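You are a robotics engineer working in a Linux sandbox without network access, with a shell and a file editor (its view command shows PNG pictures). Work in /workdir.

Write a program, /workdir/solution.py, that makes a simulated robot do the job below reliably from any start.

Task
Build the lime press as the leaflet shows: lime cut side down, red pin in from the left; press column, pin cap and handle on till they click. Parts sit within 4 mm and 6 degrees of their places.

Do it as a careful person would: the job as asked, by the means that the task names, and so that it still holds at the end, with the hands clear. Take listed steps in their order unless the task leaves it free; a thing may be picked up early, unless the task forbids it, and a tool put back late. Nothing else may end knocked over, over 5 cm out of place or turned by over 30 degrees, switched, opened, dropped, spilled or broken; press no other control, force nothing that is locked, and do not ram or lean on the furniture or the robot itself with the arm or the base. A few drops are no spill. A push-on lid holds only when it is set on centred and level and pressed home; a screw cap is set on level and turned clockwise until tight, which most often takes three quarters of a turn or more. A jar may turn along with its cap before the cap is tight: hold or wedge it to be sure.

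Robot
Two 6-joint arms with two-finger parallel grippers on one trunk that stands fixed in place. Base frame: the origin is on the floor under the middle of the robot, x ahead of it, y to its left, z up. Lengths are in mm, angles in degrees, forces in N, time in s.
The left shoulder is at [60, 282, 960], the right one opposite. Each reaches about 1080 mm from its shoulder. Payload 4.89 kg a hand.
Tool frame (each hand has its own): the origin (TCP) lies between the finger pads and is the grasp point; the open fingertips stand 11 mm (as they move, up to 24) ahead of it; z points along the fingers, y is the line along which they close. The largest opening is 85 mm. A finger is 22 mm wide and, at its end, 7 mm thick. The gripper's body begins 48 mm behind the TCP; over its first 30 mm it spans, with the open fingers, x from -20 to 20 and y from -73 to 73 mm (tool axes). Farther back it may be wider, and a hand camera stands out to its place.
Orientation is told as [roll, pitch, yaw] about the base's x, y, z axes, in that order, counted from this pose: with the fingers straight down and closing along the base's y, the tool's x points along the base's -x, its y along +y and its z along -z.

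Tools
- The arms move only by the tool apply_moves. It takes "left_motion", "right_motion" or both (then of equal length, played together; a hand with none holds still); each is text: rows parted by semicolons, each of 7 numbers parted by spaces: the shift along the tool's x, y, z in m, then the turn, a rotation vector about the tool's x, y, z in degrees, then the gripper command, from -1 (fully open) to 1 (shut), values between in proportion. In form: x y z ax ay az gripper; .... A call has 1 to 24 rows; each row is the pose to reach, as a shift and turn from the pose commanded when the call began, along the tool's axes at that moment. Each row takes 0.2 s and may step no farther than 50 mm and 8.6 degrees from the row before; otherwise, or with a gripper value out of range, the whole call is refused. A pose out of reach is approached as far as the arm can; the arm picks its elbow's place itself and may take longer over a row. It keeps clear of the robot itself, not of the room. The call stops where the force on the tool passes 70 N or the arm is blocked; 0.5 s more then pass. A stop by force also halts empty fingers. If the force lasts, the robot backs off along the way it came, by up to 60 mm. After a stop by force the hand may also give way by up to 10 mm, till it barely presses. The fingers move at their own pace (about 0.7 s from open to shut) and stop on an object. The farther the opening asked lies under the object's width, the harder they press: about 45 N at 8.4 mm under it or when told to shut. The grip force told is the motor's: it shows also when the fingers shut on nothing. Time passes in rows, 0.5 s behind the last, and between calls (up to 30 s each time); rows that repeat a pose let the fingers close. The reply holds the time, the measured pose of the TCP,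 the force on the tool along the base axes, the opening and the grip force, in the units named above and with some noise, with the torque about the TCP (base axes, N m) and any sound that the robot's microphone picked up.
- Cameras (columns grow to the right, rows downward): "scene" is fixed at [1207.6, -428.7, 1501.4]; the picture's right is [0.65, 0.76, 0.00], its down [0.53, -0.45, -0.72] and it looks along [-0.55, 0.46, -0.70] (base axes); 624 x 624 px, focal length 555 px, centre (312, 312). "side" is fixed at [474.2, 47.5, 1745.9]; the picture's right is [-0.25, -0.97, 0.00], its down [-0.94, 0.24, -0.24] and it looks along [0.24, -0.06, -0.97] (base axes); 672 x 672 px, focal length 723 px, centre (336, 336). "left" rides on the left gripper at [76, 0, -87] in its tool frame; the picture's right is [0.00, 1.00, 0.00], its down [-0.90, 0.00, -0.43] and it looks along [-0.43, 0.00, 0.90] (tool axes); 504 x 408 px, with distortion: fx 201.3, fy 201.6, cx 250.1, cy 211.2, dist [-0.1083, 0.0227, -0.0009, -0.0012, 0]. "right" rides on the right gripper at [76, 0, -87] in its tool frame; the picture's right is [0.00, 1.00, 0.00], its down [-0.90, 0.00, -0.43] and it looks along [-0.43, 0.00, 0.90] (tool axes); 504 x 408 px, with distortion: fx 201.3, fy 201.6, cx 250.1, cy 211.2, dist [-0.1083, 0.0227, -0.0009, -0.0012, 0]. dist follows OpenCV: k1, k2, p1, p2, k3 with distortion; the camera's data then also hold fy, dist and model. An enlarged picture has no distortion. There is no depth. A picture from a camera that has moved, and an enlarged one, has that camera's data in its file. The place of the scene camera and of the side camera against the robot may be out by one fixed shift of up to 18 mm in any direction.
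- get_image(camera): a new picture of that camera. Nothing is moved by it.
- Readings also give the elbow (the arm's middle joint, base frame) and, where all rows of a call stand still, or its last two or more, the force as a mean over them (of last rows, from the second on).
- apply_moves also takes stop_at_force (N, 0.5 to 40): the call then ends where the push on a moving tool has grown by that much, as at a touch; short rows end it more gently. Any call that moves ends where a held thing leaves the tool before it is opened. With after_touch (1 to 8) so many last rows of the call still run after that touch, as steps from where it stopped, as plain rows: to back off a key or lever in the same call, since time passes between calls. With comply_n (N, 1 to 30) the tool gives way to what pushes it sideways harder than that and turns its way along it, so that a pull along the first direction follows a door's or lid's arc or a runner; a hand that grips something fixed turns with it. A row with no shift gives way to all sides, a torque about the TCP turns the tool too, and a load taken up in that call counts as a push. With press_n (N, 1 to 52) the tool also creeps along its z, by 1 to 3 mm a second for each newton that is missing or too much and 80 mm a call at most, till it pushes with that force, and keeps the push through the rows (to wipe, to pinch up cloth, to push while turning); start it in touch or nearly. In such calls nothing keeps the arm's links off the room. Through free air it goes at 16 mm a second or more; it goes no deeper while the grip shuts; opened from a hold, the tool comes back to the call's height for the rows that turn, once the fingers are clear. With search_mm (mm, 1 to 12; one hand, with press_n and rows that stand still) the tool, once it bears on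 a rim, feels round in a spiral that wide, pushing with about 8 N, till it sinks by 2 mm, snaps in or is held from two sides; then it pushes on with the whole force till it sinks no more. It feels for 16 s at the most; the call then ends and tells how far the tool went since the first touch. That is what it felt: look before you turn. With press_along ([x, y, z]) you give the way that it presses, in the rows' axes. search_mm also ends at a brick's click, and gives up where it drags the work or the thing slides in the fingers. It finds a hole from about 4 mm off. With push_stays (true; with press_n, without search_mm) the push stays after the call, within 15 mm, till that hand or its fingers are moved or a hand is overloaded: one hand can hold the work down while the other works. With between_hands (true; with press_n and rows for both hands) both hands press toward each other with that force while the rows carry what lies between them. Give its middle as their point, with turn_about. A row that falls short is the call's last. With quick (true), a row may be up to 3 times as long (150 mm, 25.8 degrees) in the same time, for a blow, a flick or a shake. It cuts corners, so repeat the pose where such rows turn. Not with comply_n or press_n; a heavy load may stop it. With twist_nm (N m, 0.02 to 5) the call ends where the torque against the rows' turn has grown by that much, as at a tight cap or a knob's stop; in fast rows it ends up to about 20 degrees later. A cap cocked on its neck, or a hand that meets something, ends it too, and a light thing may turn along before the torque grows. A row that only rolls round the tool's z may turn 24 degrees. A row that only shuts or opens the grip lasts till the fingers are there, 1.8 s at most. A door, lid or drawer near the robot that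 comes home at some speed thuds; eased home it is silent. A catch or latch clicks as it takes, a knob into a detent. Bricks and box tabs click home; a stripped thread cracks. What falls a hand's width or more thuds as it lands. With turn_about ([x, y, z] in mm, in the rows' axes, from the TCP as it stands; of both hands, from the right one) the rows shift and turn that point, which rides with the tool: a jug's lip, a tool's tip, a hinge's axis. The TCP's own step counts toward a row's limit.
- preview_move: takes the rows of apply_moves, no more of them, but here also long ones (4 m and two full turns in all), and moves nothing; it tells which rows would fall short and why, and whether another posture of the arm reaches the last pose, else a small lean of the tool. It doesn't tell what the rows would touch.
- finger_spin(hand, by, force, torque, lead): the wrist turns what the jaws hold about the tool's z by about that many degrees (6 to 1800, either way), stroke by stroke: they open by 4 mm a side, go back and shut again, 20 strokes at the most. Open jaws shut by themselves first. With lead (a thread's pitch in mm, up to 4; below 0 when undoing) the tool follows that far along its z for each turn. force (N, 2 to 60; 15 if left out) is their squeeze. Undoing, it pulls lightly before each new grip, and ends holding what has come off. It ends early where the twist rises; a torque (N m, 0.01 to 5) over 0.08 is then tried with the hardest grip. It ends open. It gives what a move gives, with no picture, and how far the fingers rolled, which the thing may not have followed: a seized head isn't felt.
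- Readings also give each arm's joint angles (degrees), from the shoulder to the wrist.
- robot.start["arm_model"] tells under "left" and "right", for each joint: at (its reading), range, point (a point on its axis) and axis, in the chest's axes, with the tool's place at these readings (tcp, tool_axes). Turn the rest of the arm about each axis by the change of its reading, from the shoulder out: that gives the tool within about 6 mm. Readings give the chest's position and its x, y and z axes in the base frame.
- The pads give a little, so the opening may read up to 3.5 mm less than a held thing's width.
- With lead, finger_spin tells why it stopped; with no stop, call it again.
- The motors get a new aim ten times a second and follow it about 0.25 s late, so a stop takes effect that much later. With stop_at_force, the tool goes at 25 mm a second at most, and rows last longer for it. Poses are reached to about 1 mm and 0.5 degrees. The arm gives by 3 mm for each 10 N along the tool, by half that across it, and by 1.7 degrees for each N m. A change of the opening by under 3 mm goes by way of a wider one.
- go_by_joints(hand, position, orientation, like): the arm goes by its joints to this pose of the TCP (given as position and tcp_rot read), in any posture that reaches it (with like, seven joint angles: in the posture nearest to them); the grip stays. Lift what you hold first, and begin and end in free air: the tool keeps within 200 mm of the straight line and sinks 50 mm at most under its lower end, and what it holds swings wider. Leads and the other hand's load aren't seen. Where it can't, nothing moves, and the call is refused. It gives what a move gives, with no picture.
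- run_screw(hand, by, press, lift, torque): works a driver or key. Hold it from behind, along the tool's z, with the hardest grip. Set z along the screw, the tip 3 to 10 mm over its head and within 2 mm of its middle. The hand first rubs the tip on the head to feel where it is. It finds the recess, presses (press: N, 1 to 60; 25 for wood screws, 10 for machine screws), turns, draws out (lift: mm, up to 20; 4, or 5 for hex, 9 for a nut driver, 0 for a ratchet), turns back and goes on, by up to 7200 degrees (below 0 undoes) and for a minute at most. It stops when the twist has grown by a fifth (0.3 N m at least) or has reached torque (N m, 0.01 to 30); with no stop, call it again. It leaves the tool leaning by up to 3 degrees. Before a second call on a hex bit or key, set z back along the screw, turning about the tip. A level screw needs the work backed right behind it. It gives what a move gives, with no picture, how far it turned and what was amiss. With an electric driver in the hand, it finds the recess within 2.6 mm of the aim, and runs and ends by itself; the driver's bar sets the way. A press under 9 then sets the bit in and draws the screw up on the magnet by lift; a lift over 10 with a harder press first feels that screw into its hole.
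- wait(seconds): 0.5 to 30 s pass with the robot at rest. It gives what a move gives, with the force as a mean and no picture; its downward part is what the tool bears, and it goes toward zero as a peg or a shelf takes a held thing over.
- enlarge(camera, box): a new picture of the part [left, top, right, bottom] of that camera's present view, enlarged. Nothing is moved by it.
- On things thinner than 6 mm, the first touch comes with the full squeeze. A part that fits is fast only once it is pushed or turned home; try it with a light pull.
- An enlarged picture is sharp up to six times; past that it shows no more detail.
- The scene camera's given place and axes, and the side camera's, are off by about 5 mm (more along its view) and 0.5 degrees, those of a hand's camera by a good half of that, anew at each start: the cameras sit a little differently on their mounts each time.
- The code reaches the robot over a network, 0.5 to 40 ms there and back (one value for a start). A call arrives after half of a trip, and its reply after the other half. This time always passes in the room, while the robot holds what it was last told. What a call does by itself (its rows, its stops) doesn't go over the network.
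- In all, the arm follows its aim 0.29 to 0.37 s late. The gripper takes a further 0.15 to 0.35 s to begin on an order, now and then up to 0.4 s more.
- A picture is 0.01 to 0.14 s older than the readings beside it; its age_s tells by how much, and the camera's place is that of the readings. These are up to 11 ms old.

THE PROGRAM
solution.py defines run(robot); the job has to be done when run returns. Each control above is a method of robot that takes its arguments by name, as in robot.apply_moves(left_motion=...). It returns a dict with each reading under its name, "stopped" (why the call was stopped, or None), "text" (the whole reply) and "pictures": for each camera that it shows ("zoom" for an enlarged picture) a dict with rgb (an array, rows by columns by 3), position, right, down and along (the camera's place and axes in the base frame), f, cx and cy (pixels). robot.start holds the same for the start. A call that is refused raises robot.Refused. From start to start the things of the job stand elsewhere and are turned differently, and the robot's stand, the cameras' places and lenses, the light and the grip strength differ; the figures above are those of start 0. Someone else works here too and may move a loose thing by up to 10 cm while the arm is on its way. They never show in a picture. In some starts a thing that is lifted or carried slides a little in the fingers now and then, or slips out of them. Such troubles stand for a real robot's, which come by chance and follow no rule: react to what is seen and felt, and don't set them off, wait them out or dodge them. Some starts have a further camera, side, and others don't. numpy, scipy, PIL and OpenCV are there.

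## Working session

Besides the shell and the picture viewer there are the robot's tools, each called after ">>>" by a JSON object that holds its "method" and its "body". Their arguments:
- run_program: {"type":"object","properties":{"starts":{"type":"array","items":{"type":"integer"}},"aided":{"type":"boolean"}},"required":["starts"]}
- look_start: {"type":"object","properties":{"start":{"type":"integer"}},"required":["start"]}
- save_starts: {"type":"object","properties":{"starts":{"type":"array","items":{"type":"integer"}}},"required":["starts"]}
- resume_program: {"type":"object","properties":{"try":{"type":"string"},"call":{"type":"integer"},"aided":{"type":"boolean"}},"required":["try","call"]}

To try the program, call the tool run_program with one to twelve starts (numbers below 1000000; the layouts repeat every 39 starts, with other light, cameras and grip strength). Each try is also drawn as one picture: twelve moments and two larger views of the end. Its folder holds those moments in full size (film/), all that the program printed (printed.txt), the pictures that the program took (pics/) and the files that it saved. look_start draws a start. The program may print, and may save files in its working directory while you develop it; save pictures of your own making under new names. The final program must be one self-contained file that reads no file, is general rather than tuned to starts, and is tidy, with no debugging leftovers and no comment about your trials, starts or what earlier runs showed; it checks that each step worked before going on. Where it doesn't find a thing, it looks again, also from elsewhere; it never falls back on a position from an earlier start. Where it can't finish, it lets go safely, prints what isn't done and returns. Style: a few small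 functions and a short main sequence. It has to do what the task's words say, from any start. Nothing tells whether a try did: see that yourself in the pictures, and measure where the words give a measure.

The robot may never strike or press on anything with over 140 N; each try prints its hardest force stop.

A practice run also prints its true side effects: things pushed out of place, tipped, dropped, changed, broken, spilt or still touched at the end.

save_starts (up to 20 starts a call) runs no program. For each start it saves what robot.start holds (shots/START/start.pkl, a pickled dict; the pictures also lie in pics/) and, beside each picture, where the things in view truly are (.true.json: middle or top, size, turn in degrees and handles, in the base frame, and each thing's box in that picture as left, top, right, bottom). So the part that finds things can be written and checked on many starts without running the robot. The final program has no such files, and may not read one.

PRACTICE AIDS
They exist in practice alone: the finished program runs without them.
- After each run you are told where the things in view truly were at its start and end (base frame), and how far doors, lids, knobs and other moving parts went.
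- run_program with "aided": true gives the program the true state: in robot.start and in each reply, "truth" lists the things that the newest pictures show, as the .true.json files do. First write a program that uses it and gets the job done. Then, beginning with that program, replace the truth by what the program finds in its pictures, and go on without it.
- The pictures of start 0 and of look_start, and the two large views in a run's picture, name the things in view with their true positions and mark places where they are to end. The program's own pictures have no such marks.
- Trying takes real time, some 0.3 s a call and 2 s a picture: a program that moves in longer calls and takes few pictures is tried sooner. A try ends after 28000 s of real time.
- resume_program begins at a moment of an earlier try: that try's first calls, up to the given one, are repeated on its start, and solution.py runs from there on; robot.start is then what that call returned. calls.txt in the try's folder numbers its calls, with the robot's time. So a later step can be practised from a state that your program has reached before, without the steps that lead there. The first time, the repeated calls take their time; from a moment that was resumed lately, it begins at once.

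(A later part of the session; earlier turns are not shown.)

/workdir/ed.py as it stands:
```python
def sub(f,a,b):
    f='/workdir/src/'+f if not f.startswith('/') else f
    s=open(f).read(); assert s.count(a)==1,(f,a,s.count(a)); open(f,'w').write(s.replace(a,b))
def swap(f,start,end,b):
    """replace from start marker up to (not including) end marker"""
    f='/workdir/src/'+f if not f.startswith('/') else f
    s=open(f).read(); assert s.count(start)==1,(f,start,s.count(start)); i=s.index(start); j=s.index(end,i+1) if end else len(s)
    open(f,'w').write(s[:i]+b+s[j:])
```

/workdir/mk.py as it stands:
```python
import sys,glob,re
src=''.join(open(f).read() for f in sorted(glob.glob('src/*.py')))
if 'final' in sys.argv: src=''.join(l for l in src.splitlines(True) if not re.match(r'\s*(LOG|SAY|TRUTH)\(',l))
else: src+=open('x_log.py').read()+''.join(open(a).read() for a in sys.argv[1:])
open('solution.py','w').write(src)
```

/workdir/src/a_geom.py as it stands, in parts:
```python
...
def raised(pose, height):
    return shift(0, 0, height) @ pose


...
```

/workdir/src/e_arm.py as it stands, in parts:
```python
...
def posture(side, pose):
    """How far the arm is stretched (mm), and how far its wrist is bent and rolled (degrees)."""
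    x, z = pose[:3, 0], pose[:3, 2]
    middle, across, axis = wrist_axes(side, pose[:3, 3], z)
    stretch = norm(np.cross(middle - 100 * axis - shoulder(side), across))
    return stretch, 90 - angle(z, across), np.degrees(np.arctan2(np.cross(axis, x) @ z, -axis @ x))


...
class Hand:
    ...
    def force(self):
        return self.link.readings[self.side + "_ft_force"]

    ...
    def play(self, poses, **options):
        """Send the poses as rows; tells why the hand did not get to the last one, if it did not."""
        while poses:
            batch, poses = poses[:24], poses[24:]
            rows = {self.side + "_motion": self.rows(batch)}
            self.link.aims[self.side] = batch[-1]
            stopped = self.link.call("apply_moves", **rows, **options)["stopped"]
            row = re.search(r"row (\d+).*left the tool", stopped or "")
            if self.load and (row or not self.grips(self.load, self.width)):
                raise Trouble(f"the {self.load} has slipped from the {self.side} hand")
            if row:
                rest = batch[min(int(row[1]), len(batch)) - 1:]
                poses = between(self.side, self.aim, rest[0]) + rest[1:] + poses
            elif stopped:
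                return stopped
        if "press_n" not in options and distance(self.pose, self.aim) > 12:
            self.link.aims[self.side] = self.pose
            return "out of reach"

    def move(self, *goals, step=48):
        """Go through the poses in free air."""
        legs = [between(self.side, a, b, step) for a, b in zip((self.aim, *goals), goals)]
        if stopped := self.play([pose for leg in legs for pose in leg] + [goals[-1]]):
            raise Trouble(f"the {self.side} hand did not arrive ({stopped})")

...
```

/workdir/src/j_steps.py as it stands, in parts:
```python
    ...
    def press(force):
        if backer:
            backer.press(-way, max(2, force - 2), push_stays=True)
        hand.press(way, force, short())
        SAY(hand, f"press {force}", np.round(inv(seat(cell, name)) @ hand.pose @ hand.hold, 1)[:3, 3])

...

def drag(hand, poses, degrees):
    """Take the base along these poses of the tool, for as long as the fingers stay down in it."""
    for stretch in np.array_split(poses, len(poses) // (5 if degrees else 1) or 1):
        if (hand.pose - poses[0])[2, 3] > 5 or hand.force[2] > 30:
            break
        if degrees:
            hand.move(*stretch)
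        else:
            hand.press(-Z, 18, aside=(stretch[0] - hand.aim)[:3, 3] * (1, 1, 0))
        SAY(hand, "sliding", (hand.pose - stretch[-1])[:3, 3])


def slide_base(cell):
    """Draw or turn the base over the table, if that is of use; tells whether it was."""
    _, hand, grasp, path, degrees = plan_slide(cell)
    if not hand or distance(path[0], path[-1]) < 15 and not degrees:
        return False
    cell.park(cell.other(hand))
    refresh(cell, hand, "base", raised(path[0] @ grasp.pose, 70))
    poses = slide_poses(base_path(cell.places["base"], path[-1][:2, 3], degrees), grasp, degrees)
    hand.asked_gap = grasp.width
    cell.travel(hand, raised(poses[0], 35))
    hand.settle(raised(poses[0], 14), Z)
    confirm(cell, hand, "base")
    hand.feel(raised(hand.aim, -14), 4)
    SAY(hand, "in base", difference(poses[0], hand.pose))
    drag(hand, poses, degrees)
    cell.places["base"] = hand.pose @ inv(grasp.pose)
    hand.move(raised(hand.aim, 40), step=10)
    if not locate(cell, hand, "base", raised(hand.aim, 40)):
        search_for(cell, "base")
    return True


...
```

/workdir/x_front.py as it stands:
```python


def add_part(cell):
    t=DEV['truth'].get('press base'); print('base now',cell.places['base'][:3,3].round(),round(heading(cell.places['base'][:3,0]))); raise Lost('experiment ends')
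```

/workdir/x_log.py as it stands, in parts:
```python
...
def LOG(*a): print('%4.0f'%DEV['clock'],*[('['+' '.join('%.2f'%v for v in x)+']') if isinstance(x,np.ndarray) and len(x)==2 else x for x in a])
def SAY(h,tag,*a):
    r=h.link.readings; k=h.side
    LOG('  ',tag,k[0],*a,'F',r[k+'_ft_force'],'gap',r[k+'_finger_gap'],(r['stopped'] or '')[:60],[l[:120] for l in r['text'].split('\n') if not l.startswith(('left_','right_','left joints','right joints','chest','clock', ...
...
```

>>> {"method": "run_program", "body": {"starts": [183,4,12,27,33,5,8], "aided": true}}

```text
start 183: the program ran to its end; ended at 230 s after 107 calls; force stops 0; side effects: none; picture: runs/044_start183/film.png
truly, at the start (base frame, mm): press base middle [963.0, -28.0, 749.0], turned -77.0 degrees; juice beaker middle [896.0, -379.0, 766.0], turned -1.0 degrees; ring bracket middle [814.0, 200.0, 762.0], turned -90.0 degrees; press funnel middle [801.0, 13.0, 756.0], turned 131.0 degrees; press strainer middle [741.0, -94.0, 748.0], turned 163.0 degrees; key lime half middle [932.0, -267.0, 756.0], turned 169.0 degrees; press lever middle [901.0, -175.0, 759.0], turned -90.0 degrees; pivot pin middle [802.0, 111.0, 756.0], turned 90.0 degrees; press column middle [884.0, 92.0, 817.0], turned 121.0 degrees; pin cap middle [774.0, -185.0, 756.0], turned 95.0 degrees; lever handle middle [802.0, -235.0, 757.0], turned -90.0 degrees; right press parts tray middle [862.0, -230.0, 748.0], turned -90.0 degrees
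truly, at the end (base frame, mm): press base middle [930.0, -33.0, 749.0], turned -78.0 degrees; juice beaker middle [896.0, -379.0, 766.0], turned -1.0 degrees; ring bracket middle [814.0, 200.0, 762.0], turned -90.0 degrees; press funnel middle [801.0, 13.0, 756.0], turned 131.0 degrees; press strainer middle [741.0, -94.0, 748.0], turned 163.0 degrees; key lime half middle [932.0, -267.0, 756.0], turned 169.0 degrees; press lever middle [901.0, -175.0, 759.0], turned -90.0 degrees; pivot pin middle [802.0, 111.0, 756.0], turned 90.0 degrees; press column middle [884.0, 92.0, 817.0], turned 121.0 degrees; pin cap middle [774.0, -185.0, 756.0], turned 95.0 degrees; lever handle middle [802.0, -235.0, 757.0], turned -90.0 degrees
Trouble: the base is no longer where it was.
Trouble: the right hand did not arrive (out of reach).
base now [924. -34. 739.] 13
Stopped: experiment ends. Not done: column, beaker, bracket, funnel, strainer, lime, lever, pin, cap, handle
clock 230 cpu 59

start 4: the program ran to its end; ended at 159 s after 76 calls; force stops 0; side effects: none; picture: runs/044_start4/film.png
truly, at the start (base frame, mm): press base middle [893.0, -33.0, 749.0], turned -93.0 degrees; juice beaker middle [944.0, -275.0, 771.0], turned -90.0 degrees; ring bracket middle [814.0, 200.0, 762.0], turned -90.0 degrees; press funnel middle [903.0, 86.0, 762.0], turned 74.0 degrees; press strainer middle [839.0, -294.0, 753.0], turned 0.0 degrees; key lime half middle [718.0, -374.0, 751.0], turned 65.0 degrees; press lever middle [901.0, -175.0, 759.0], turned -90.0 degrees; pivot pin middle [802.0, 111.0, 756.0], turned 90.0 degrees; press column middle [1054.0, 217.0, 812.0], turned 58.0 degrees; pin cap middle [774.0, -185.0, 756.0], turned 95.0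 degrees; lever handle middle [802.0, -235.0, 757.0], turned -90.0 degrees; right press parts tray middle [862.0, -230.0, 748.0], turned -90.0 degrees; left press parts tray middle [862.0, 160.0, 754.0], turned -90.0 degrees
truly, at the end (base frame, mm): press base middle [799.0, -33.0, 749.0], turned -92.0 degrees; juice beaker middle [944.0, -275.0, 771.0], turned -90.0 degrees; ring bracket middle [814.0, 200.0, 762.0], turned -90.0 degrees; press funnel middle [903.0, 86.0, 762.0], turned 74.0 degrees; press strainer middle [839.0, -294.0, 753.0], turned 0.0 degrees; key lime half middle [718.0, -374.0, 751.0], turned 65.0 degrees; press lever middle [901.0, -175.0, 759.0], turned -90.0 degrees; pivot pin middle [802.0, 111.0, 756.0], turned 90.0 degrees; press column middle [1054.0, 217.0, 812.0], turned 58.0 degrees; pin cap middle [774.0, -185.0, 756.0], turned 95.0 degrees; lever handle middle [802.0, -235.0, 757.0], turned -90.0 degrees
base now [799. -33. 740.] -1
Stopped: experiment ends. Not done: column, beaker, bracket, funnel, strainer, lime, lever, pin, cap, handle
clock 160 cpu 39

start 12: the program ran to its end; ended at 156 s after 75 calls; force stops 0; side effects: none; picture: runs/044_start12/film.png
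truly, at the start (base frame, mm): press base middle [889.0, -24.0, 749.0], turned -86.0 degrees; juice beaker middle [1041.0, -324.0, 766.0], turned 71.0 degrees; ring bracket middle [814.0, 200.0, 762.0], turned -90.0 degrees; press funnel middle [1024.0, 96.0, 757.0], turned -27.0 degrees; press strainer middle [941.0, -277.0, 753.0], turned 52.0 degrees; key lime half middle [845.0, -353.0, 751.0], turned 92.0 degrees; press lever middle [901.0, -175.0, 759.0], turned -90.0 degrees; pivot pin middle [802.0, 111.0, 756.0], turned 90.0 degrees; press column middle [903.0, 330.0, 812.0], turned 42.0 degrees; pin cap middle [774.0, -185.0, 756.0], turned 97.0 degrees; lever handle middle [802.0, -235.0, 757.0], turned -90.0 degrees; left press parts tray middle [862.0, 160.0, 754.0], turned -90.0 degrees; right press parts tray middle [862.0, -230.0, 748.0], turned -90.0 degrees
truly, at the end (base frame, mm): press base middle [803.0, -34.0, 749.0], turned -86.0 degrees; juice beaker middle [1041.0, -324.0, 766.0], turned 71.0 degrees; ring bracket middle [814.0, 200.0, 762.0], turned -90.0 degrees; press funnel middle [1024.0, 96.0, 757.0], turned -27.0 degrees; press strainer middle [941.0, -277.0, 753.0], turned 52.0 degrees; key lime half middle [845.0, -353.0, 751.0], turned 92.0 degrees; press lever middle [901.0, -175.0, 759.0], turned -90.0 degrees; pivot pin middle [802.0, 111.0, 756.0], turned 90.0 degrees; press column middle [903.0, 330.0, 812.0], turned 42.0 degrees; pin cap middle [774.0, -185.0, 756.0], turned 97.0 degrees; lever handle middle [802.0, -235.0, 757.0], turned -90.0 degrees
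base now [804. -34. 738.] 4
Stopped: experiment ends. Not done: column, beaker, bracket, funnel, strainer, lime, lever, pin, cap, handle
clock 156 cpu 38

start 27: the program ran to its end; ended at 153 s after 68 calls; force stops 0; side effects: none; picture: runs/044_start27/film.png
truly, at the start (base frame, mm): press base middle [963.0, -28.0, 749.0], turned -77.0 degrees; juice beaker middle [896.0, -379.0, 766.0], turned -1.0 degrees; ring bracket middle [814.0, 200.0, 762.0], turned -90.0 degrees; press funnel middle [801.0, 13.0, 756.0], turned 131.0 degrees; press strainer middle [741.0, -94.0, 748.0], turned 163.0 degrees; key lime half middle [932.0, -267.0, 756.0], turned 169.0 degrees; press lever middle [901.0, -175.0, 759.0], turned -90.0 degrees; pivot pin middle [802.0, 111.0, 756.0], turned 90.0 degrees; press column middle [884.0, 92.0, 817.0], turned 121.0 degrees; pin cap middle [774.0, -185.0, 756.0], turned 95.0 degrees; lever handle middle [802.0, -235.0, 757.0], turned -90.0 degrees; right press parts tray middle [862.0, -230.0, 748.0], turned -90.0 degrees; left press parts tray middle [862.0, 160.0, 754.0], turned -90.0 degrees
truly, at the end (base frame, mm): press base middle [938.0, -33.0, 749.0], turned -76.0 degrees; juice beaker middle [896.0, -379.0, 766.0], turned -1.0 degrees; ring bracket middle [814.0, 200.0, 762.0], turned -90.0 degrees; press funnel middle [801.0, 13.0, 756.0], turned 131.0 degrees; press strainer middle [741.0, -94.0, 748.0], turned 163.0 degrees; key lime half middle [932.0, -267.0, 756.0], turned 169.0 degrees; press lever middle [901.0, -175.0, 759.0], turned -90.0 degrees; pivot pin middle [802.0, 111.0, 756.0], turned 90.0 degrees; press column middle [884.0, 92.0, 817.0], turned 121.0 degrees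; pin cap middle [774.0, -185.0, 756.0], turned 95.0 degrees; lever handle middle [802.0, -235.0, 757.0], turned -90.0 degrees
Trouble: the right hand did not arrive (out of reach).
base now [933. -33. 739.] 13
Stopped: experiment ends. Not done: column, beaker, bracket, funnel, strainer, lime, lever, pin, cap, handle
clock 153 cpu 45

start 33: the program ran to its end; ended at 153 s after 72 calls; force stops 0; side effects: none; picture: runs/044_start33/film.png
truly, at the start (base frame, mm): press base middle [851.0, -85.0, 749.0], turned -101.0 degrees; juice beaker middle [1028.0, -149.0, 766.0], turned -93.0 degrees; ring bracket middle [814.0, 150.0, 762.0], turned -90.0 degrees; press funnel middle [1022.0, 147.0, 757.0], turned 134.0 degrees; press strainer middle [740.0, -446.0, 748.0], turned -87.0 degrees; key lime half middle [882.0, -339.0, 756.0], turned 91.0 degrees; press lever middle [901.0, -225.0, 759.0], turned -90.0 degrees; pivot pin middle [802.0, 61.0, 756.0], turned 90.0 degrees; press column middle [873.0, 60.0, 817.0], turned 67.0 degrees; pin cap middle [774.0, -235.0, 756.0], turned 93.0 degrees; lever handle middle [802.0, -285.0, 757.0], turned -90.0 degrees; right press parts tray middle [862.0, -280.0, 748.0], turned -90.0 degrees
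truly, at the end (base frame, mm): press base middle [808.0, -87.0, 749.0], turned -100.0 degrees; juice beaker middle [1028.0, -149.0, 766.0], turned -93.0 degrees; ring bracket middle [814.0, 150.0, 762.0], turned -90.0 degrees; press funnel middle [1022.0, 147.0, 757.0], turned 134.0 degrees; press strainer middle [740.0, -446.0, 748.0], turned -87.0 degrees; key lime half middle [882.0, -339.0, 756.0], turned 91.0 degrees; press lever middle [901.0, -225.0, 759.0], turned -90.0 degrees; pivot pin middle [802.0, 61.0, 756.0], turned 90.0 degrees; press column middle [873.0, 60.0, 817.0], turned 67.0 degrees; pin cap middle [774.0, -235.0, 756.0], turned 93.0 degrees; lever handle middle [802.0, -285.0, 757.0], turned -90.0 degrees
base now [808. -87. 739.] -9
Stopped: experiment ends. Not done: column, beaker, bracket, funnel, strainer, lime, lever, pin, cap, handle
clock 153 cpu 37

start 5: the program ran to its end; ended at 119 s after 47 calls; force stops 0; side effects: none; picture: runs/044_start5/film.png
truly, at the start (base frame, mm): press base middle [858.0, 15.0, 749.0], turned -75.0 degrees; juice beaker middle [890.0, -204.0, 771.0], turned -16.0 degrees; ring bracket middle [764.0, 250.0, 762.0], turned -90.0 degrees; press funnel middle [876.0, 365.0, 756.0], turned -77.0 degrees; press strainer middle [890.0, -308.0, 748.0], turned 159.0 degrees; key lime half middle [667.0, -309.0, 751.0], turned -14.0 degrees; press lever middle [851.0, -125.0, 759.0], turned -90.0 degrees; pivot pin middle [752.0, 161.0, 756.0], turned 90.0 degrees; press column middle [716.0, -24.0, 812.0], turned 31.0 degrees; pin cap middle [724.0, -135.0, 756.0], turned 96.0 degrees; lever handle middle [752.0, -185.0, 757.0], turned -90.0 degrees; right press parts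 tray middle [812.0, -180.0, 748.0], turned -90.0 degrees; left press parts tray middle [812.0, 210.0, 754.0], turned -90.0 degrees
truly, at the end (base frame, mm): press base middle [858.0, 15.0, 749.0], turned -75.0 degrees; juice beaker middle [890.0, -204.0, 771.0], turned -16.0 degrees; ring bracket middle [764.0, 250.0, 762.0], turned -90.0 degrees; press funnel middle [876.0, 365.0, 756.0], turned -77.0 degrees; press strainer middle [890.0, -308.0, 748.0], turned 159.0 degrees; key lime half middle [667.0, -309.0, 751.0], turned -14.0 degrees; press lever middle [851.0, -125.0, 759.0], turned -90.0 degrees; pivot pin middle [752.0, 161.0, 756.0], turned 90.0 degrees; press column middle [716.0, -24.0, 812.0], turned 31.0 degrees; pin cap middle [724.0, -135.0, 756.0], turned 96.0 degrees; lever handle middle [752.0, -185.0, 757.0], turned -90.0 degrees
base now [858.  14. 740.] 15
Stopped: experiment ends. Not done: column, beaker, bracket, funnel, strainer, lime, lever, pin, cap, handle
clock 118 cpu 48

start 8: the program ran to its end; ended at 120 s after 47 calls; force stops 0; side effects: none; picture: runs/044_start8/film.png
truly, at the start (base frame, mm): press base middle [849.0, -37.0, 749.0], turned -98.0 degrees; juice beaker middle [619.0, -380.0, 766.0], turned -52.0 degrees; ring bracket middle [714.0, 200.0, 762.0], turned -90.0 degrees; press funnel middle [918.0, 184.0, 757.0], turned -74.0 degrees; press strainer middle [920.0, -154.0, 748.0], turned 89.0 degrees; key lime half middle [715.0, -289.0, 756.0], turned 40.0 degrees; press lever middle [801.0, -175.0, 759.0], turned -90.0 degrees; pivot pin middle [702.0, 111.0, 756.0], turned 90.0 degrees; press column middle [668.0, -58.0, 812.0], turned 56.0 degrees; pin cap middle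 [674.0, -185.0, 756.0], turned 90.0 degrees; lever handle middle [702.0, -235.0, 757.0], turned -90.0 degrees; left press parts tray middle [762.0, 160.0, 754.0], turned -90.0 degrees; right press parts tray middle [762.0, -230.0, 748.0], turned -90.0 degrees
truly, at the end (base frame, mm): press base middle [849.0, -37.0, 749.0], turned -98.0 degrees; juice beaker middle [619.0, -380.0, 766.0], turned -52.0 degrees; ring bracket middle [714.0, 200.0, 762.0], turned -90.0 degrees; press funnel middle [918.0, 184.0, 757.0], turned -74.0 degrees; press strainer middle [920.0, -154.0, 748.0], turned 89.0 degrees; key lime half middle [715.0, -289.0, 756.0], turned 40.0 degrees; press lever middle [801.0, -175.0, 759.0], turned -90.0 degrees; pivot pin middle [702.0, 111.0, 756.0], turned 90.0 degrees; press column middle [668.0, -58.0, 812.0], turned 56.0 degrees; pin cap middle [674.0, -185.0, 756.0], turned 90.0 degrees; lever handle middle [702.0, -235.0, 757.0], turned -90.0 degrees
base now [848. -37. 740.] -8
Stopped: experiment ends. Not done: column, beaker, bracket, funnel, strainer, lime, lever, pin, cap, handle
clock 120 cpu 52
```

```bash
cd /workdir && for s in 27 183 4 12; do echo == $s; grep -A40 "wall" runs/044_start$s/log.txt | cut -c1-190; done
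```

```text
== 27
  76 wall -633.5876868630789
  76 slide 7.7 ('right', 0, array([-30. ,  -6.1]), 0)
  76 slide 7.7 ('right', 0, array([-30. ,  -6.1]), 0)
 111   seen base [ 0.8  0.4 -0.1 -0.   0.1 -0. ] [0.66 0.60]
 111      vs truth base [ 0.2 -0.1  0.4] 0 tilt 0
 116   confirm base [-0.4  0.1  0.  -0.   0.  -0. ] 0.61
 118    in base r [ 0.2  0.7  0.  -0.  -0.1 -0. ] F [-0.3, 0.6, -0.3] gap 0.2   #49
 119    sliding r [-0.2  0.8 -1.6] F [-4.4, -2.2, 17.3] gap 0.2   #50
 121    sliding r [ 4.   0.2 -1.9] F [11.0, 0.6, 17.0] gap 0.2   #51
 123    sliding r [ 9.3  1.3 -1.7] F [23.3, 4.7, 17.4] gap 0.2   #52
 124    sliding r [10.   1.8 -1.6] F [20.4, 4.5, 17.0] gap 0.2   #53
 126    sliding r [ 9.   1.6 -1.4] F [18.5, 3.2, 17.5] gap 0.2   #54
 127    sliding r [ 9.1  1.5 -1.4] F [20.2, 4.2, 18.1] gap 0.2   #55
 129    sliding r [ 0.7  1.8 -1.6] F [-6.7, -0.1, 17.3] gap 0.2   #56
Trouble: the right hand did not arrive (out of reach).
 138 slide 7.2 ('right', 0, array([ 0. , -1.9]), 0)
base now [933. -33. 739.] 13
Stopped: experiment ends. Not done: column, beaker, bracket, funnel, strainer, lime, lever, pin, cap, handle
clock 153 cpu 45
== 183
  79 wall -633.7543725858053
  79 slide 7.7 ('right', 0, array([-30. ,  -6.8]), 0)
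  79 slide 7.7 ('right', 0, array([-30. ,  -6.8]), 0)
 114   seen base [ 1.6 -0.2 -0.6 -0.   0.  -0. ] [0.67 0.61]
 114      vs truth base [ 0.9 -0.1 -0.4] 0 tilt 0
 120   confirm base [10.9  2.   0.  -0.   0.  -0. ] 0.16
Trouble: the base is no longer where it was.
 152 find base [(0.67, 0.84)]
 152      vs truth base [-0.2 -0.8 -0.2] 0 tilt 0
 152 slide 9.5 ('right', 0, array([-90. , -19.2]), 0)
 152 slide 9.5 ('right', 0, array([-90. , -19.2]), 0)
 172   seen base [ 0.9  0.7  0.2 -0.   0.1 -0. ] [0.70 0.69]
 172      vs truth base [ 0.6  0.1 -0. ] 0 tilt 0
 177   confirm base [-0.1  0.1 -0.1  0.  -0.  -0. ] 0.66
 179    in base r [ 0.3 -0.3 -0.2  0.1 -0.1 -0. ] F [-0.3, -0.1, 0.5] gap 0.0   #80
 181    sliding r [-0.4 -0.1 -1.5] F [-6.3, -2.5, 17.8] gap 0.0   #81
 182    sliding r [ 3.2 -0.5 -1.3] F [6.6, -0.3, 17.3] gap 0.0   #82
 184    sliding r [ 7.3  0.6 -1.3] F [18.4, 4.8, 18.4] gap 0.0   #83
 186    sliding r [ 9.   1.2 -1.3] F [20.9, 4.1, 18.7] gap 0.0   #84
 188    sliding r [ 9.3  1.2 -1.3] F [21.8, 6.4, 18.3] gap 0.0   #85
 190    sliding r [ 9.9  1.5 -1.1] F [23.4, 5.5, 18.7] gap 0.0   #86
 191    sliding r [ 9.9  1.4 -1. ] F [23.4, 5.6, 18.8] gap 0.0   #87
 193    sliding r [10.6  1.2 -1. ] F [23.0, 5.5, 17.1] gap 0.0   #88
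 195    sliding r [ 9.7  1.1 -1. ] F [22.0, 5.3, 17.9] gap 0.0   #89
 196    sliding r [ 9.7  1.4 -1. ] F [21.2, 6.3, 17.3] gap 0.0   #90
 198    sliding r [10.1  1.1 -1. ] F [22.6, 5.5, 17.3] gap 0.0   #91
 200    sliding r [ 9.9  1.4 -1. ] F [20.9, 4.3, 17.2] gap 0.0   #92
 202    sliding r [10.5  1.2 -0.9] F [22.9, 6.8, 17.6] gap 0.0   #93
 203    sliding r [10.4  1.2 -1.2] F [21.0, 5.8, 17.6] gap 0.0   #94
 205    sliding r [ 1.4  1.3 -1.3] F [-6.7, 0.6, 18.9] gap 0.0   #95
Trouble: the right hand did not arrive (out of reach).
 215 slide 7.3 ('right', 0, array([10. , -1.3]), 0)
base now [924. -34. 739.] 13
Stopped: experiment ends. Not done: column, beaker, bracket, funnel, strainer, lime, lever, pin, cap, handle
clock 230 cpu 59
== 4
  77 wall -632.9783066425504
  77 slide 1.2 ('right', 0, array([-100. ,   -2.3]), 0)
 108   seen base [ 0.9 -0.5 -0.1 -0.   0.   0. ] [0.60 0.59]
 108      vs truth base [ 0.6  0.5 -0.2] 1 tilt 0
 113   confirm base [ 0.2  0.4 -0.1 -0.  -0.1  0. ] 0.54
 115    in base r [-0.5 -0.1  0.1 -0.1 -0.  -0.2] F [-0.5, 0.2, 0.0] gap 0.0   #49
 116    sliding r [-0.3 -0.4 -1. ] F [-4.8, -2.3, 18.3] gap 0.0   #50
 118    sliding r [ 4.2 -0.6 -1.2] F [10.5, 0.9, 17.7] gap 0.0   #51
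 120    sliding r [10.  -0.6 -0.9] F [25.5, 0.7, 19.0] gap 0.0   #52
 121    sliding r [11.2 -0.7 -1. ] F [21.8, 1.1, 17.8] gap 0.0   #53
 123    sliding r [10.6 -0.6 -1. ] F [23.0, 0.3, 17.9] gap 0.0   #54
 124    sliding r [10.5 -0.2 -1.1] F [21.8, 1.6, 18.4] gap 0.0   #55
 126    sliding r [10.3 -0.1 -0.9] F [20.6, 0.0, 19.0] gap 0.0   #56
 128    sliding r [10.4  0.  -1.1] F [21.9, -0.5, 18.0] gap 0.0   #57
 129    sliding r [10.3 -0.1 -1. ] F [22.0, 1.2, 19.4] gap 0.0   #58
 131    sliding r [10.5 -0.5 -1.1] F [20.2, -1.2, 18.8] gap 0.0   #59
 133    sliding r [10.7 -0.4 -1.1] F [22.4, 0.6, 18.6] gap 0.0   #60
 134    sliding r [10.6 -0.3 -0.8] F [22.0, 1.0, 17.1] gap 0.0   #61
 136    sliding r [10.1 -0.3 -1.1] F [19.9, -0.4, 20.3] gap 0.0   #62
 138    sliding r [10.  -0.4 -0.9] F [22.4, 0.1, 17.4] gap 0.0   #63
 139    sliding r [10.3 -0.3 -0.9] F [21.0, 1.2, 17.5] gap 0.0   #64
 141    sliding r [ 1.2 -0.2 -1.2] F [-8.0, -3.3, 17.2] gap 0.0   #65
 147   seen base [ 5.5  1.5  1.  -0.4 -0.   0.8] [0.65 0.65]
 147      vs truth base [ 0.5 -0.  -0.5] 1 tilt 0
base now [799. -33. 740.] -1
Stopped: experiment ends. Not done: column, beaker, bracket, funnel, strainer, lime, lever, pin, cap, handle
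clock 160 cpu 39
== 12
  76 wall -633.759818134143
  76 slide 1.1 ('right', 0, array([-90. , -10.6]), 0)
 107   seen base [ 1.4 -0.5 -0.9  0.   0.  -0. ] [0.66 0.66]
 107      vs truth base [ 0.6 -0.  -1.7] 0 tilt 0
 112   confirm base [ 0.2 -0.2  0.1  0.   0.   0. ] 0.6
 113    in base r [-0.3  0.3 -0.5  0.  -0.  -0. ] F [-0.1, -0.3, 0.4] gap 0.0   #49
 115    sliding r [-0.1  0.2  0.3] F [-4.2, -1.3, 17.2] gap 0.0   #50
 116    sliding r [3.9 0.1 0.3] F [11.8, -0.9, 18.9] gap 0.0   #51
 118    sliding r [8.9 0.5 0.4] F [19.7, 1.5, 19.4] gap 0.0   #52
 120    sliding r [9.5 0.8 0.6] F [20.4, 1.3, 18.1] gap 0.0   #53
 121    sliding r [9.5 0.8 0.7] F [20.8, 2.2, 18.9] gap 0.0   #54
 123    sliding r [9.7 1.  0.3] F [20.2, 1.8, 18.2] gap 0.0   #55
 125    sliding r [9.8 0.9 0.4] F [22.3, 3.5, 18.6] gap 0.0   #56
 126    sliding r [9.7 0.7 0.4] F [19.0, 1.3, 18.7] gap 0.0   #57
 128    sliding r [9.7 0.6 0.5] F [18.9, 2.4, 18.4] gap 0.0   #58
 130    sliding r [9.  0.8 0.5] F [18.8, 3.3, 16.8] gap 0.0   #59
 131    sliding r [10.1  0.9  0.3] F [21.3, 3.4, 18.4] gap 0.0   #60
 133    sliding r [9.9 0.7 0.3] F [20.2, 2.8, 17.5] gap 0.0   #61
 134    sliding r [9.4 0.7 0.4] F [19.5, 3.1, 17.9] gap 0.0   #62
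 136    sliding r [9.3 1.  0.5] F [19.2, 2.2, 18.6] gap 0.0   #63
 138    sliding r [0.1 1.  0.4] F [-8.2, -1.9, 17.7] gap 0.0   #64
 144   seen base [ 5.4 -1.  -0.7 -0.2  0.  -0.7] [0.64 0.61]
 144      vs truth base [ 0.7  0.2 -1.9] 0 tilt 0
base now [804. -34. 738.] 4
Stopped: experiment ends. Not done: column, beaker, bracket, funnel, strainer, lime, lever, pin, cap, handle
clock 156 cpu 38
```

```bash
cd /workdir && ls runs/044_start27; sed -n 48,62p runs/044_start27/calls.txt | cut -c1-420; python3 - <<'EOF'
import pickle,numpy as np
np.set_printoptions(precision=1,suppress=True)
for s in (27,4):
    V=pickle.load(open(f'runs/044_start{s}/views.pkl','rb'))
    for v in V[-4:]: print(s,v['clock'],v['call'],v['hands']['right'][0][:3,3],v['hands']['right'][0][:3,2]*100)
EOF
```

```text
calls.txt
film
film.png
log.txt
pics
printed.txt
solution.py
views.pkl
48 116.2 s enlarge
49 117.8 s apply_moves
50 119.4 s apply_moves
51 121.0 s apply_moves
52 122.6 s apply_moves
53 124.2 s apply_moves
54 125.8 s apply_moves
55 127.3 s apply_moves
56 128.9 s apply_moves
57 130.8 s apply_moves
58 132.8 s apply_moves
59 133.8 s apply_moves
60 134.8 s apply_moves
61 136.2 s apply_moves
62 137.8 s apply_moves
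27 76.3 41 [734.7 -88.9 945.8] [  -0.   -0. -100.]
27 108.3 43 [925.3 -83.1 849.9] [ 42.3  -0.2 -90.6]
27 110.6 45 [923.2  16.8 889.5] [ 42.3  -0.2 -90.6]
27 116.2 48 [926.1 -33.2 795.3] [ 42.3   0.  -90.6]
4 108.0 45 [855.4  18.9 850.4] [ 34.2   0.1 -94. ]
4 113.0 48 [857.3 -31.7 793.4] [ 34.2   0.1 -94. ]
4 144.8 68 [757.9 -84.2 848.8] [ 34.2   0.1 -94. ]
4 147.1 70 [757.6  15.8 849.5] [ 34.2   0.1 -94. ]
```

```bash
cd /workdir && cat > /tmp/p.py <<'EOF'
from ed import *
swap('j_steps.py','def drag(hand','def slide_base','''def drag(hand, poses, degrees):
    """Take the base along these poses of the tool, for as long as the fingers stay down in it."""
    for leg in np.array_split(poses, len(poses) // 5 + 1 if degrees else len(poses)):
        if (hand.pose - poses[0])[2, 3] > 5 or hand.force[2] > 30:
            break
        if degrees:
            hand.move(*leg)
        else:
            hand.press(-Z, 18, aside=(leg[0] - hand.aim)[:3, 3] * (1, 1, 0))
        SAY(hand, "sliding", (hand.pose - leg[-1])[:3, 3], (hand.pose - hand.aim)[:3, 3])
    if not degrees:
        hand.press(-Z, 1)
        SAY(hand, "eased", (hand.pose - hand.aim)[:3, 3])


''')
sub('j_steps.py','''    hand.move(raised(hand.aim, 40), step=10)
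''','''    hand.move(raised(hand.aim, 40), step=10)
    SAY(hand, "risen", (hand.pose - hand.aim)[:3, 3])
''')
sub('e_arm.py','''            self.link.aims[self.side] = self.pose
            return "out of reach"''','''            LOG("   ! off by", (self.pose - self.aim)[:3, 3], posture(self.side, self.aim))
            self.link.aims[self.side] = self.pose
            return "out of reach"''')
EOF
python3 - < /tmp/p.py; python3 mk.py x_front.py && python3 -c "import solution"
```

```text
(no output)
```

>>> {"method": "run_program", "body": {"starts": [27,3], "aided": true}}

```text
start 27: the program ran to its end; ended at 149 s after 68 calls; force stops 0; side effects: none; picture: runs/045_start27/film.png
truly, at the start (base frame, mm): press base middle [963.0, -28.0, 749.0], turned -77.0 degrees; juice beaker middle [896.0, -379.0, 766.0], turned -1.0 degrees; ring bracket middle [814.0, 200.0, 762.0], turned -90.0 degrees; press funnel middle [801.0, 13.0, 756.0], turned 131.0 degrees; press strainer middle [741.0, -94.0, 748.0], turned 163.0 degrees; key lime half middle [932.0, -267.0, 756.0], turned 169.0 degrees; press lever middle [901.0, -175.0, 759.0], turned -90.0 degrees; pivot pin middle [802.0, 111.0, 756.0], turned 90.0 degrees; press column middle [884.0, 92.0, 817.0], turned 121.0 degrees; pin cap middle [774.0, -185.0, 756.0], turned 95.0 degrees; lever handle middle [802.0, -235.0, 757.0], turned -90.0 degrees; right press parts tray middle [862.0, -230.0, 748.0], turned -90.0 degrees; left press parts tray middle [862.0, 160.0, 754.0], turned -90.0 degrees
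truly, at the end (base frame, mm): press base middle [937.0, -33.0, 749.0], turned -77.0 degrees; juice beaker middle [896.0, -379.0, 766.0], turned -1.0 degrees; ring bracket middle [814.0, 200.0, 762.0], turned -90.0 degrees; press funnel middle [801.0, 13.0, 756.0], turned 131.0 degrees; press strainer middle [741.0, -94.0, 748.0], turned 163.0 degrees; key lime half middle [932.0, -267.0, 756.0], turned 169.0 degrees; press lever middle [901.0, -175.0, 759.0], turned -90.0 degrees; pivot pin middle [802.0, 111.0, 756.0], turned 90.0 degrees; press column middle [884.0, 92.0, 817.0], turned 121.0 degrees; pin cap middle [774.0, -185.0, 756.0], turned 95.0 degrees; lever handle middle [802.0, -235.0, 757.0], turned -90.0 degrees
base now [937. -33. 740.] 13
Stopped: experiment ends. Not done: column, beaker, bracket, funnel, strainer, lime, lever, pin, cap, handle
clock 149 cpu 42

start 3: the program ran to its end; ended at 325 s after 139 calls; force stops 0; side effects: none; picture: runs/045_start3/film.png
truly, at the start (base frame, mm): press base middle [874.0, -32.0, 749.0], turned 75.0 degrees; juice beaker middle [1051.0, -295.0, 766.0], turned 129.0 degrees; ring bracket middle [814.0, 200.0, 762.0], turned -90.0 degrees; press funnel middle [1027.0, 51.0, 756.0], turned 102.0 degrees; press strainer middle [795.0, -399.0, 748.0], turned -95.0 degrees; key lime half middle [1034.0, -190.0, 751.0], turned 46.0 degrees; press lever middle [901.0, -175.0, 759.0], turned -90.0 degrees; pivot pin middle [802.0, 111.0, 756.0], turned 90.0 degrees; press column middle [738.0, 14.0, 812.0], turned -169.0 degrees; pin cap middle [774.0, -185.0, 756.0], turned 92.0 degrees; lever handle middle [802.0, -235.0, 757.0], turned -90.0 degrees; right press parts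 tray middle [862.0, -230.0, 748.0], turned -90.0 degrees
truly, at the end (base frame, mm): press base middle [797.0, -29.0, 749.0], turned -91.0 degrees; juice beaker middle [1051.0, -295.0, 766.0], turned 129.0 degrees; ring bracket middle [815.0, 204.0, 762.0], turned -90.0 degrees; press funnel middle [1027.0, 51.0, 756.0], turned 102.0 degrees; press strainer middle [795.0, -399.0, 748.0], turned -95.0 degrees; key lime half middle [1034.0, -190.0, 751.0], turned 46.0 degrees; press lever middle [900.0, -177.0, 759.0], turned -89.0 degrees; pivot pin middle [803.0, 115.0, 756.0], turned 95.0 degrees; press column middle [847.0, 346.0, 812.0], turned -105.0 degrees; pin cap middle [773.0, -188.0, 756.0], turned 179.0 degrees; lever handle middle [802.0, -237.0, 757.0], turned -90.0 degrees
base now [798. -30. 740.] -1
Stopped: experiment ends. Not done: column, beaker, bracket, funnel, strainer, lime, lever, pin, cap, handle
clock 325 cpu 99
```

```bash
cd /workdir && for s in 27 3; do echo == $s; grep -A60 "wall" runs/045_start$s/log.txt | cut -c1-190; done
```

```text
== 27
  75 wall -633.37269303015
  75 slide 7.7 ('right', 0, array([-30.,  -6.]), 0)
  75 slide 7.7 ('right', 0, array([-30.,  -6.]), 0)
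 108   seen base [ 0.7  0.5 -0.3 -0.   0.  -0.1] [0.62 0.57]
 108      vs truth base [-0.   0.1 -0.5] 0 tilt 0
 114   confirm base [-0.3  0.   0.  -0.   0.  -0. ] 0.61
 115    in base r [ 0.3  0.2  0.2  0.  -0.   0.1] F [-0.6, -0.9, 0.2] gap 0.2   #49
 117    sliding r [-0.5  0.3 -0.6] [-0.5  0.4  0. ] F [-4.3, -2.4, 18.0] gap 0.2   #50
 118    sliding r [ 4.1 -0.2 -1.1] [4.5 0.1 0. ] F [11.0, 0.5, 17.8] gap 0.2   #51
 120    sliding r [ 9.2  0.9 -0.7] [8.1 0.8 0. ] F [24.6, 4.3, 18.7] gap 0.2   #52
 121    sliding r [ 8.8  1.2 -1. ] [6.3 0.7 0. ] F [17.8, 2.4, 17.3] gap 0.2   #53
 123    sliding r [ 8.6  1.2 -0.9] [6.8 1.  0. ] F [18.5, 3.9, 19.2] gap 0.2   #54
 125    sliding r [ 8.3  1.6 -0.7] [6.5 1.2 0. ] F [18.9, 2.3, 18.7] gap 0.2   #55
 126    sliding r [ 0.4  1.8 -0.8] [-1.4  1.6  0. ] F [-6.0, -0.7, 17.4] gap 0.2   #56
 128    eased r [-0.7  1.1  0. ] F [-0.5, 0.7, 3.0] gap 0.2   #57
 129    risen r [-0.4  0.3 -0.8] F [0.4, -0.3, -0.5] gap 0.2   #58
 134   seen base [ 4.2 -0.6  0.9 -0.1  0.1 -0.5] [0.57 0.67]
 134      vs truth base [ 0.2  0.1 -0.4] 0 tilt 0
 134 slide 6.9 ('right', 0, array([-10. ,  -1.7]), 0)
base now [937. -33. 740.] 13
Stopped: experiment ends. Not done: column, beaker, bracket, funnel, strainer, lime, lever, pin, cap, handle
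clock 149 cpu 42
== 3
  76 wall -628.9107088741388
  76 slide 30.4 ('right', 0, array([-10. ,  -2.4]), 0)
  76 relay column left 4 w 30 lean 0 0 to [846.2 346.1 739.8] up [0. 0. 1.]
 118   seen column [ 0.1 -0.1  1.2 -0.1  0.1  0.1] [0.54 0.49]
 118      vs truth column [-0.6  0.7  0.9] 0 tilt 0
 118 relay column left 4 w 30 lean 0 0 to [846.2 346.1 739.8] up [0. 0. 1.]
 133   confirm column [-0.1  0.1  0.   0.  -0.   0. ] 0.54
 137    at l [ 0.4  0.1 -0.8  0.  -0.   0.2] F [0.1, -0.1, 0.0] gap 43.4   #50
 138    shut l F [0.0, 0.2, -0.3] gap 30.2   #51
 138   gauged column [-0.2 -0.3 -0.1 -0.   0.   0.1] 0.53
 147    down l [-0.1  0.3 -1.5  0.   0.   0.1] F [-0.3, 0.4, -2.6] gap 30.2 stopped in row 9 (left hand): the force on the tool changed   #55
 193 find column [(0.29, 0.35), (0.06, 0.14)]
 193 studied column [847.1 347.1 813. ] up [-0. -0.  1.] 0.47
 193      vs truth column [0.1 1.1 1. ] 0 tilt 0
 193 slide 26.0 ('right', 0, array([-80. ,  -2.4]), 0)
 230   seen base [-1.1  0.8  0.1  0.  -0.   0.1] [0.53 0.62]
 230      vs truth base [ 1.3 -0.6 -0. ] 0 tilt 0
 236   confirm base [-0.2 -0.  -0.1  0.  -0.   0. ] 0.6
 237    in base r [ 0.8  0.6 -1.1  0.1 -0.   0. ] F [0.3, 0.2, -0.3] gap 0.0   #86
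 239    sliding r [-1.3  0.5 -1.4] [-1.3  0.5  0. ] F [-4.5, -1.8, 17.6] gap 0.0   #87
 240    sliding r [ 3.6  0.2 -1.5] [4.1 0.4 0. ] F [13.0, 1.5, 16.6] gap 0.0   #88
 242    sliding r [ 8.2 -0.1 -1.2] [ 6.9 -0.2  0. ] F [20.1, 1.3, 17.7] gap 0.0   #89
 244    sliding r [ 6.6 -0.1 -1.1] [ 4.6 -0.2  0. ] F [9.8, -0.8, 19.1] gap 0.0   #90
 245    sliding r [ 7.9 -0.2 -1.1] [ 6.9 -0.2  0. ] F [17.9, 0.9, 18.2] gap 0.0   #91
 247    sliding r [ 8.4 -0.4 -1. ] [ 6.6 -0.5  0. ] F [17.0, -0.3, 17.7] gap 0.0   #92
 249    sliding r [ 8.9 -0.7 -1.1] [ 7.2 -0.7  0. ] F [16.4, 0.4, 19.0] gap 0.0   #93
 250    sliding r [ 7.  -0.6 -1.1] [ 5.4 -0.6  0. ] F [12.9, -1.2, 19.1] gap 0.0   #94
 252    sliding r [ 7.4 -0.4 -1.1] [ 6.1 -0.2  0. ] F [17.4, -0.9, 17.0] gap 0.0   #95
 253    sliding r [ 6.8 -0.2 -1.3] [ 5.1 -0.2  0. ] F [13.8, 0.8, 17.8] gap 0.0   #96
 255    sliding r [ 5.8 -0.  -1.2] [ 4.5 -0.1  0. ] F [13.1, -0.7, 17.2] gap 0.0   #97
 257    sliding r [ 5.8 -0.1 -1.3] [ 4.5 -0.   0. ] F [11.1, -1.6, 18.8] gap 0.0   #98
 258    sliding r [ 6.3  0.  -1.3] [5.2 0.2 0. ] F [14.2, 0.2, 18.5] gap 0.0   #99
 260    sliding r [-0.5  1.1 -1.2] [-1.9  1.1  0. ] F [-9.0, -2.7, 18.5] gap 0.0   #100
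 262    eased r [-0.8  0.3  0. ] F [-0.4, 0.1, 1.7] gap 0.0   #101
 263    risen r [-1.2 -0.1 -1.1] F [-0.1, -0.3, 0.2] gap 0.0   #102
 268   seen base [-3.4 -0.4  1.2  0.3 -0.3 -0.6] [0.43 0.60]
 268      vs truth base [ 1.7 -1.3 -0.2] 0 tilt 0
 268 slide 0.9 ('right', 85, array([0. , 0.4]), -164)
 278   seen base [ 0.7 -0.8 -0.3  0.   0.1  0.1] [0.64 0.63]
 278      vs truth base [ 1.3 -0.3 -0.5] 0 tilt 0
 287   confirm base [ 0.2 -0.3  0.  -0.   0.1 -0. ] 0.77
 288    in base r [-0.3 -0.5 -0.6 -0.   0.   0.1] F [0.8, 0.0, -1.1] gap 85.2   #118
 290    sliding r [-0.4  0.7  0.3] [-0.4  0.7  0.3] F [-1.2, -1.5, 4.0] gap 85.4   #119
 292    sliding r [-1.4  0.2  0.5] [-1.4  0.2  0.5] F [-1.7, -0.7, 1.6] gap 85.4   #120
 294    sliding r [-1.4  0.5  0.2] [-1.4  0.5  0.2] F [-5.8, 1.5, 3.6] gap 85.4   #121
 296    sliding r [-1.2  0.8 -0. ] [-1.2  0.8 -0. ] F [-0.7, 0.8, 2.9] gap 85.4   #122
 298    sliding r [-0.7  0.9 -0.2] [-0.7  0.9 -0.2] F [0.7, 3.0, 2.4] gap 85.4   #123
 300    sliding r [-0.1  0.2 -0.4] [-0.1  0.2 -0.4] F [1.3, 2.5, 1.5] gap 85.4   #124
 301    sliding r [-0.9  0.8 -0.2] [-0.9  0.8 -0.2] F [0.1, 2.8, 1.3] gap 85.4   #125
 303    sliding r [-0.2  0.8  0.2] [-0.2  0.8  0.2] F [-1.9, 2.3, 1.7] gap 85.4   #126
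 304    sliding r [-0.1 -0.7  0. ] [-0.1 -0.7  0. ] F [1.9, 1.4, -0.1] gap 85.4   #127
 306    sliding r [-0.6 -0.3 -0.9] [-0.6 -0.3 -0.9] F [0.4, 0.6, 0.2] gap 85.4   #128
 308    risen r [-0.2  1.3  0. ] F [-0.3, 0.1, 0.5] gap 85.4   #129
 312   seen base [ 1.3  4.1  1.3  0.5 -0.1 -1.2] [0.72 0.61]
 312      vs truth base [ 1.4 -1.1 -0.2] 0 tilt 0
base now [798. -30. 740.] -1
Stopped: experiment ends. Not done: column, beaker, bracket, funnel, strainer, lime, lever, pin, cap, handle
clock 325 cpu 99
```

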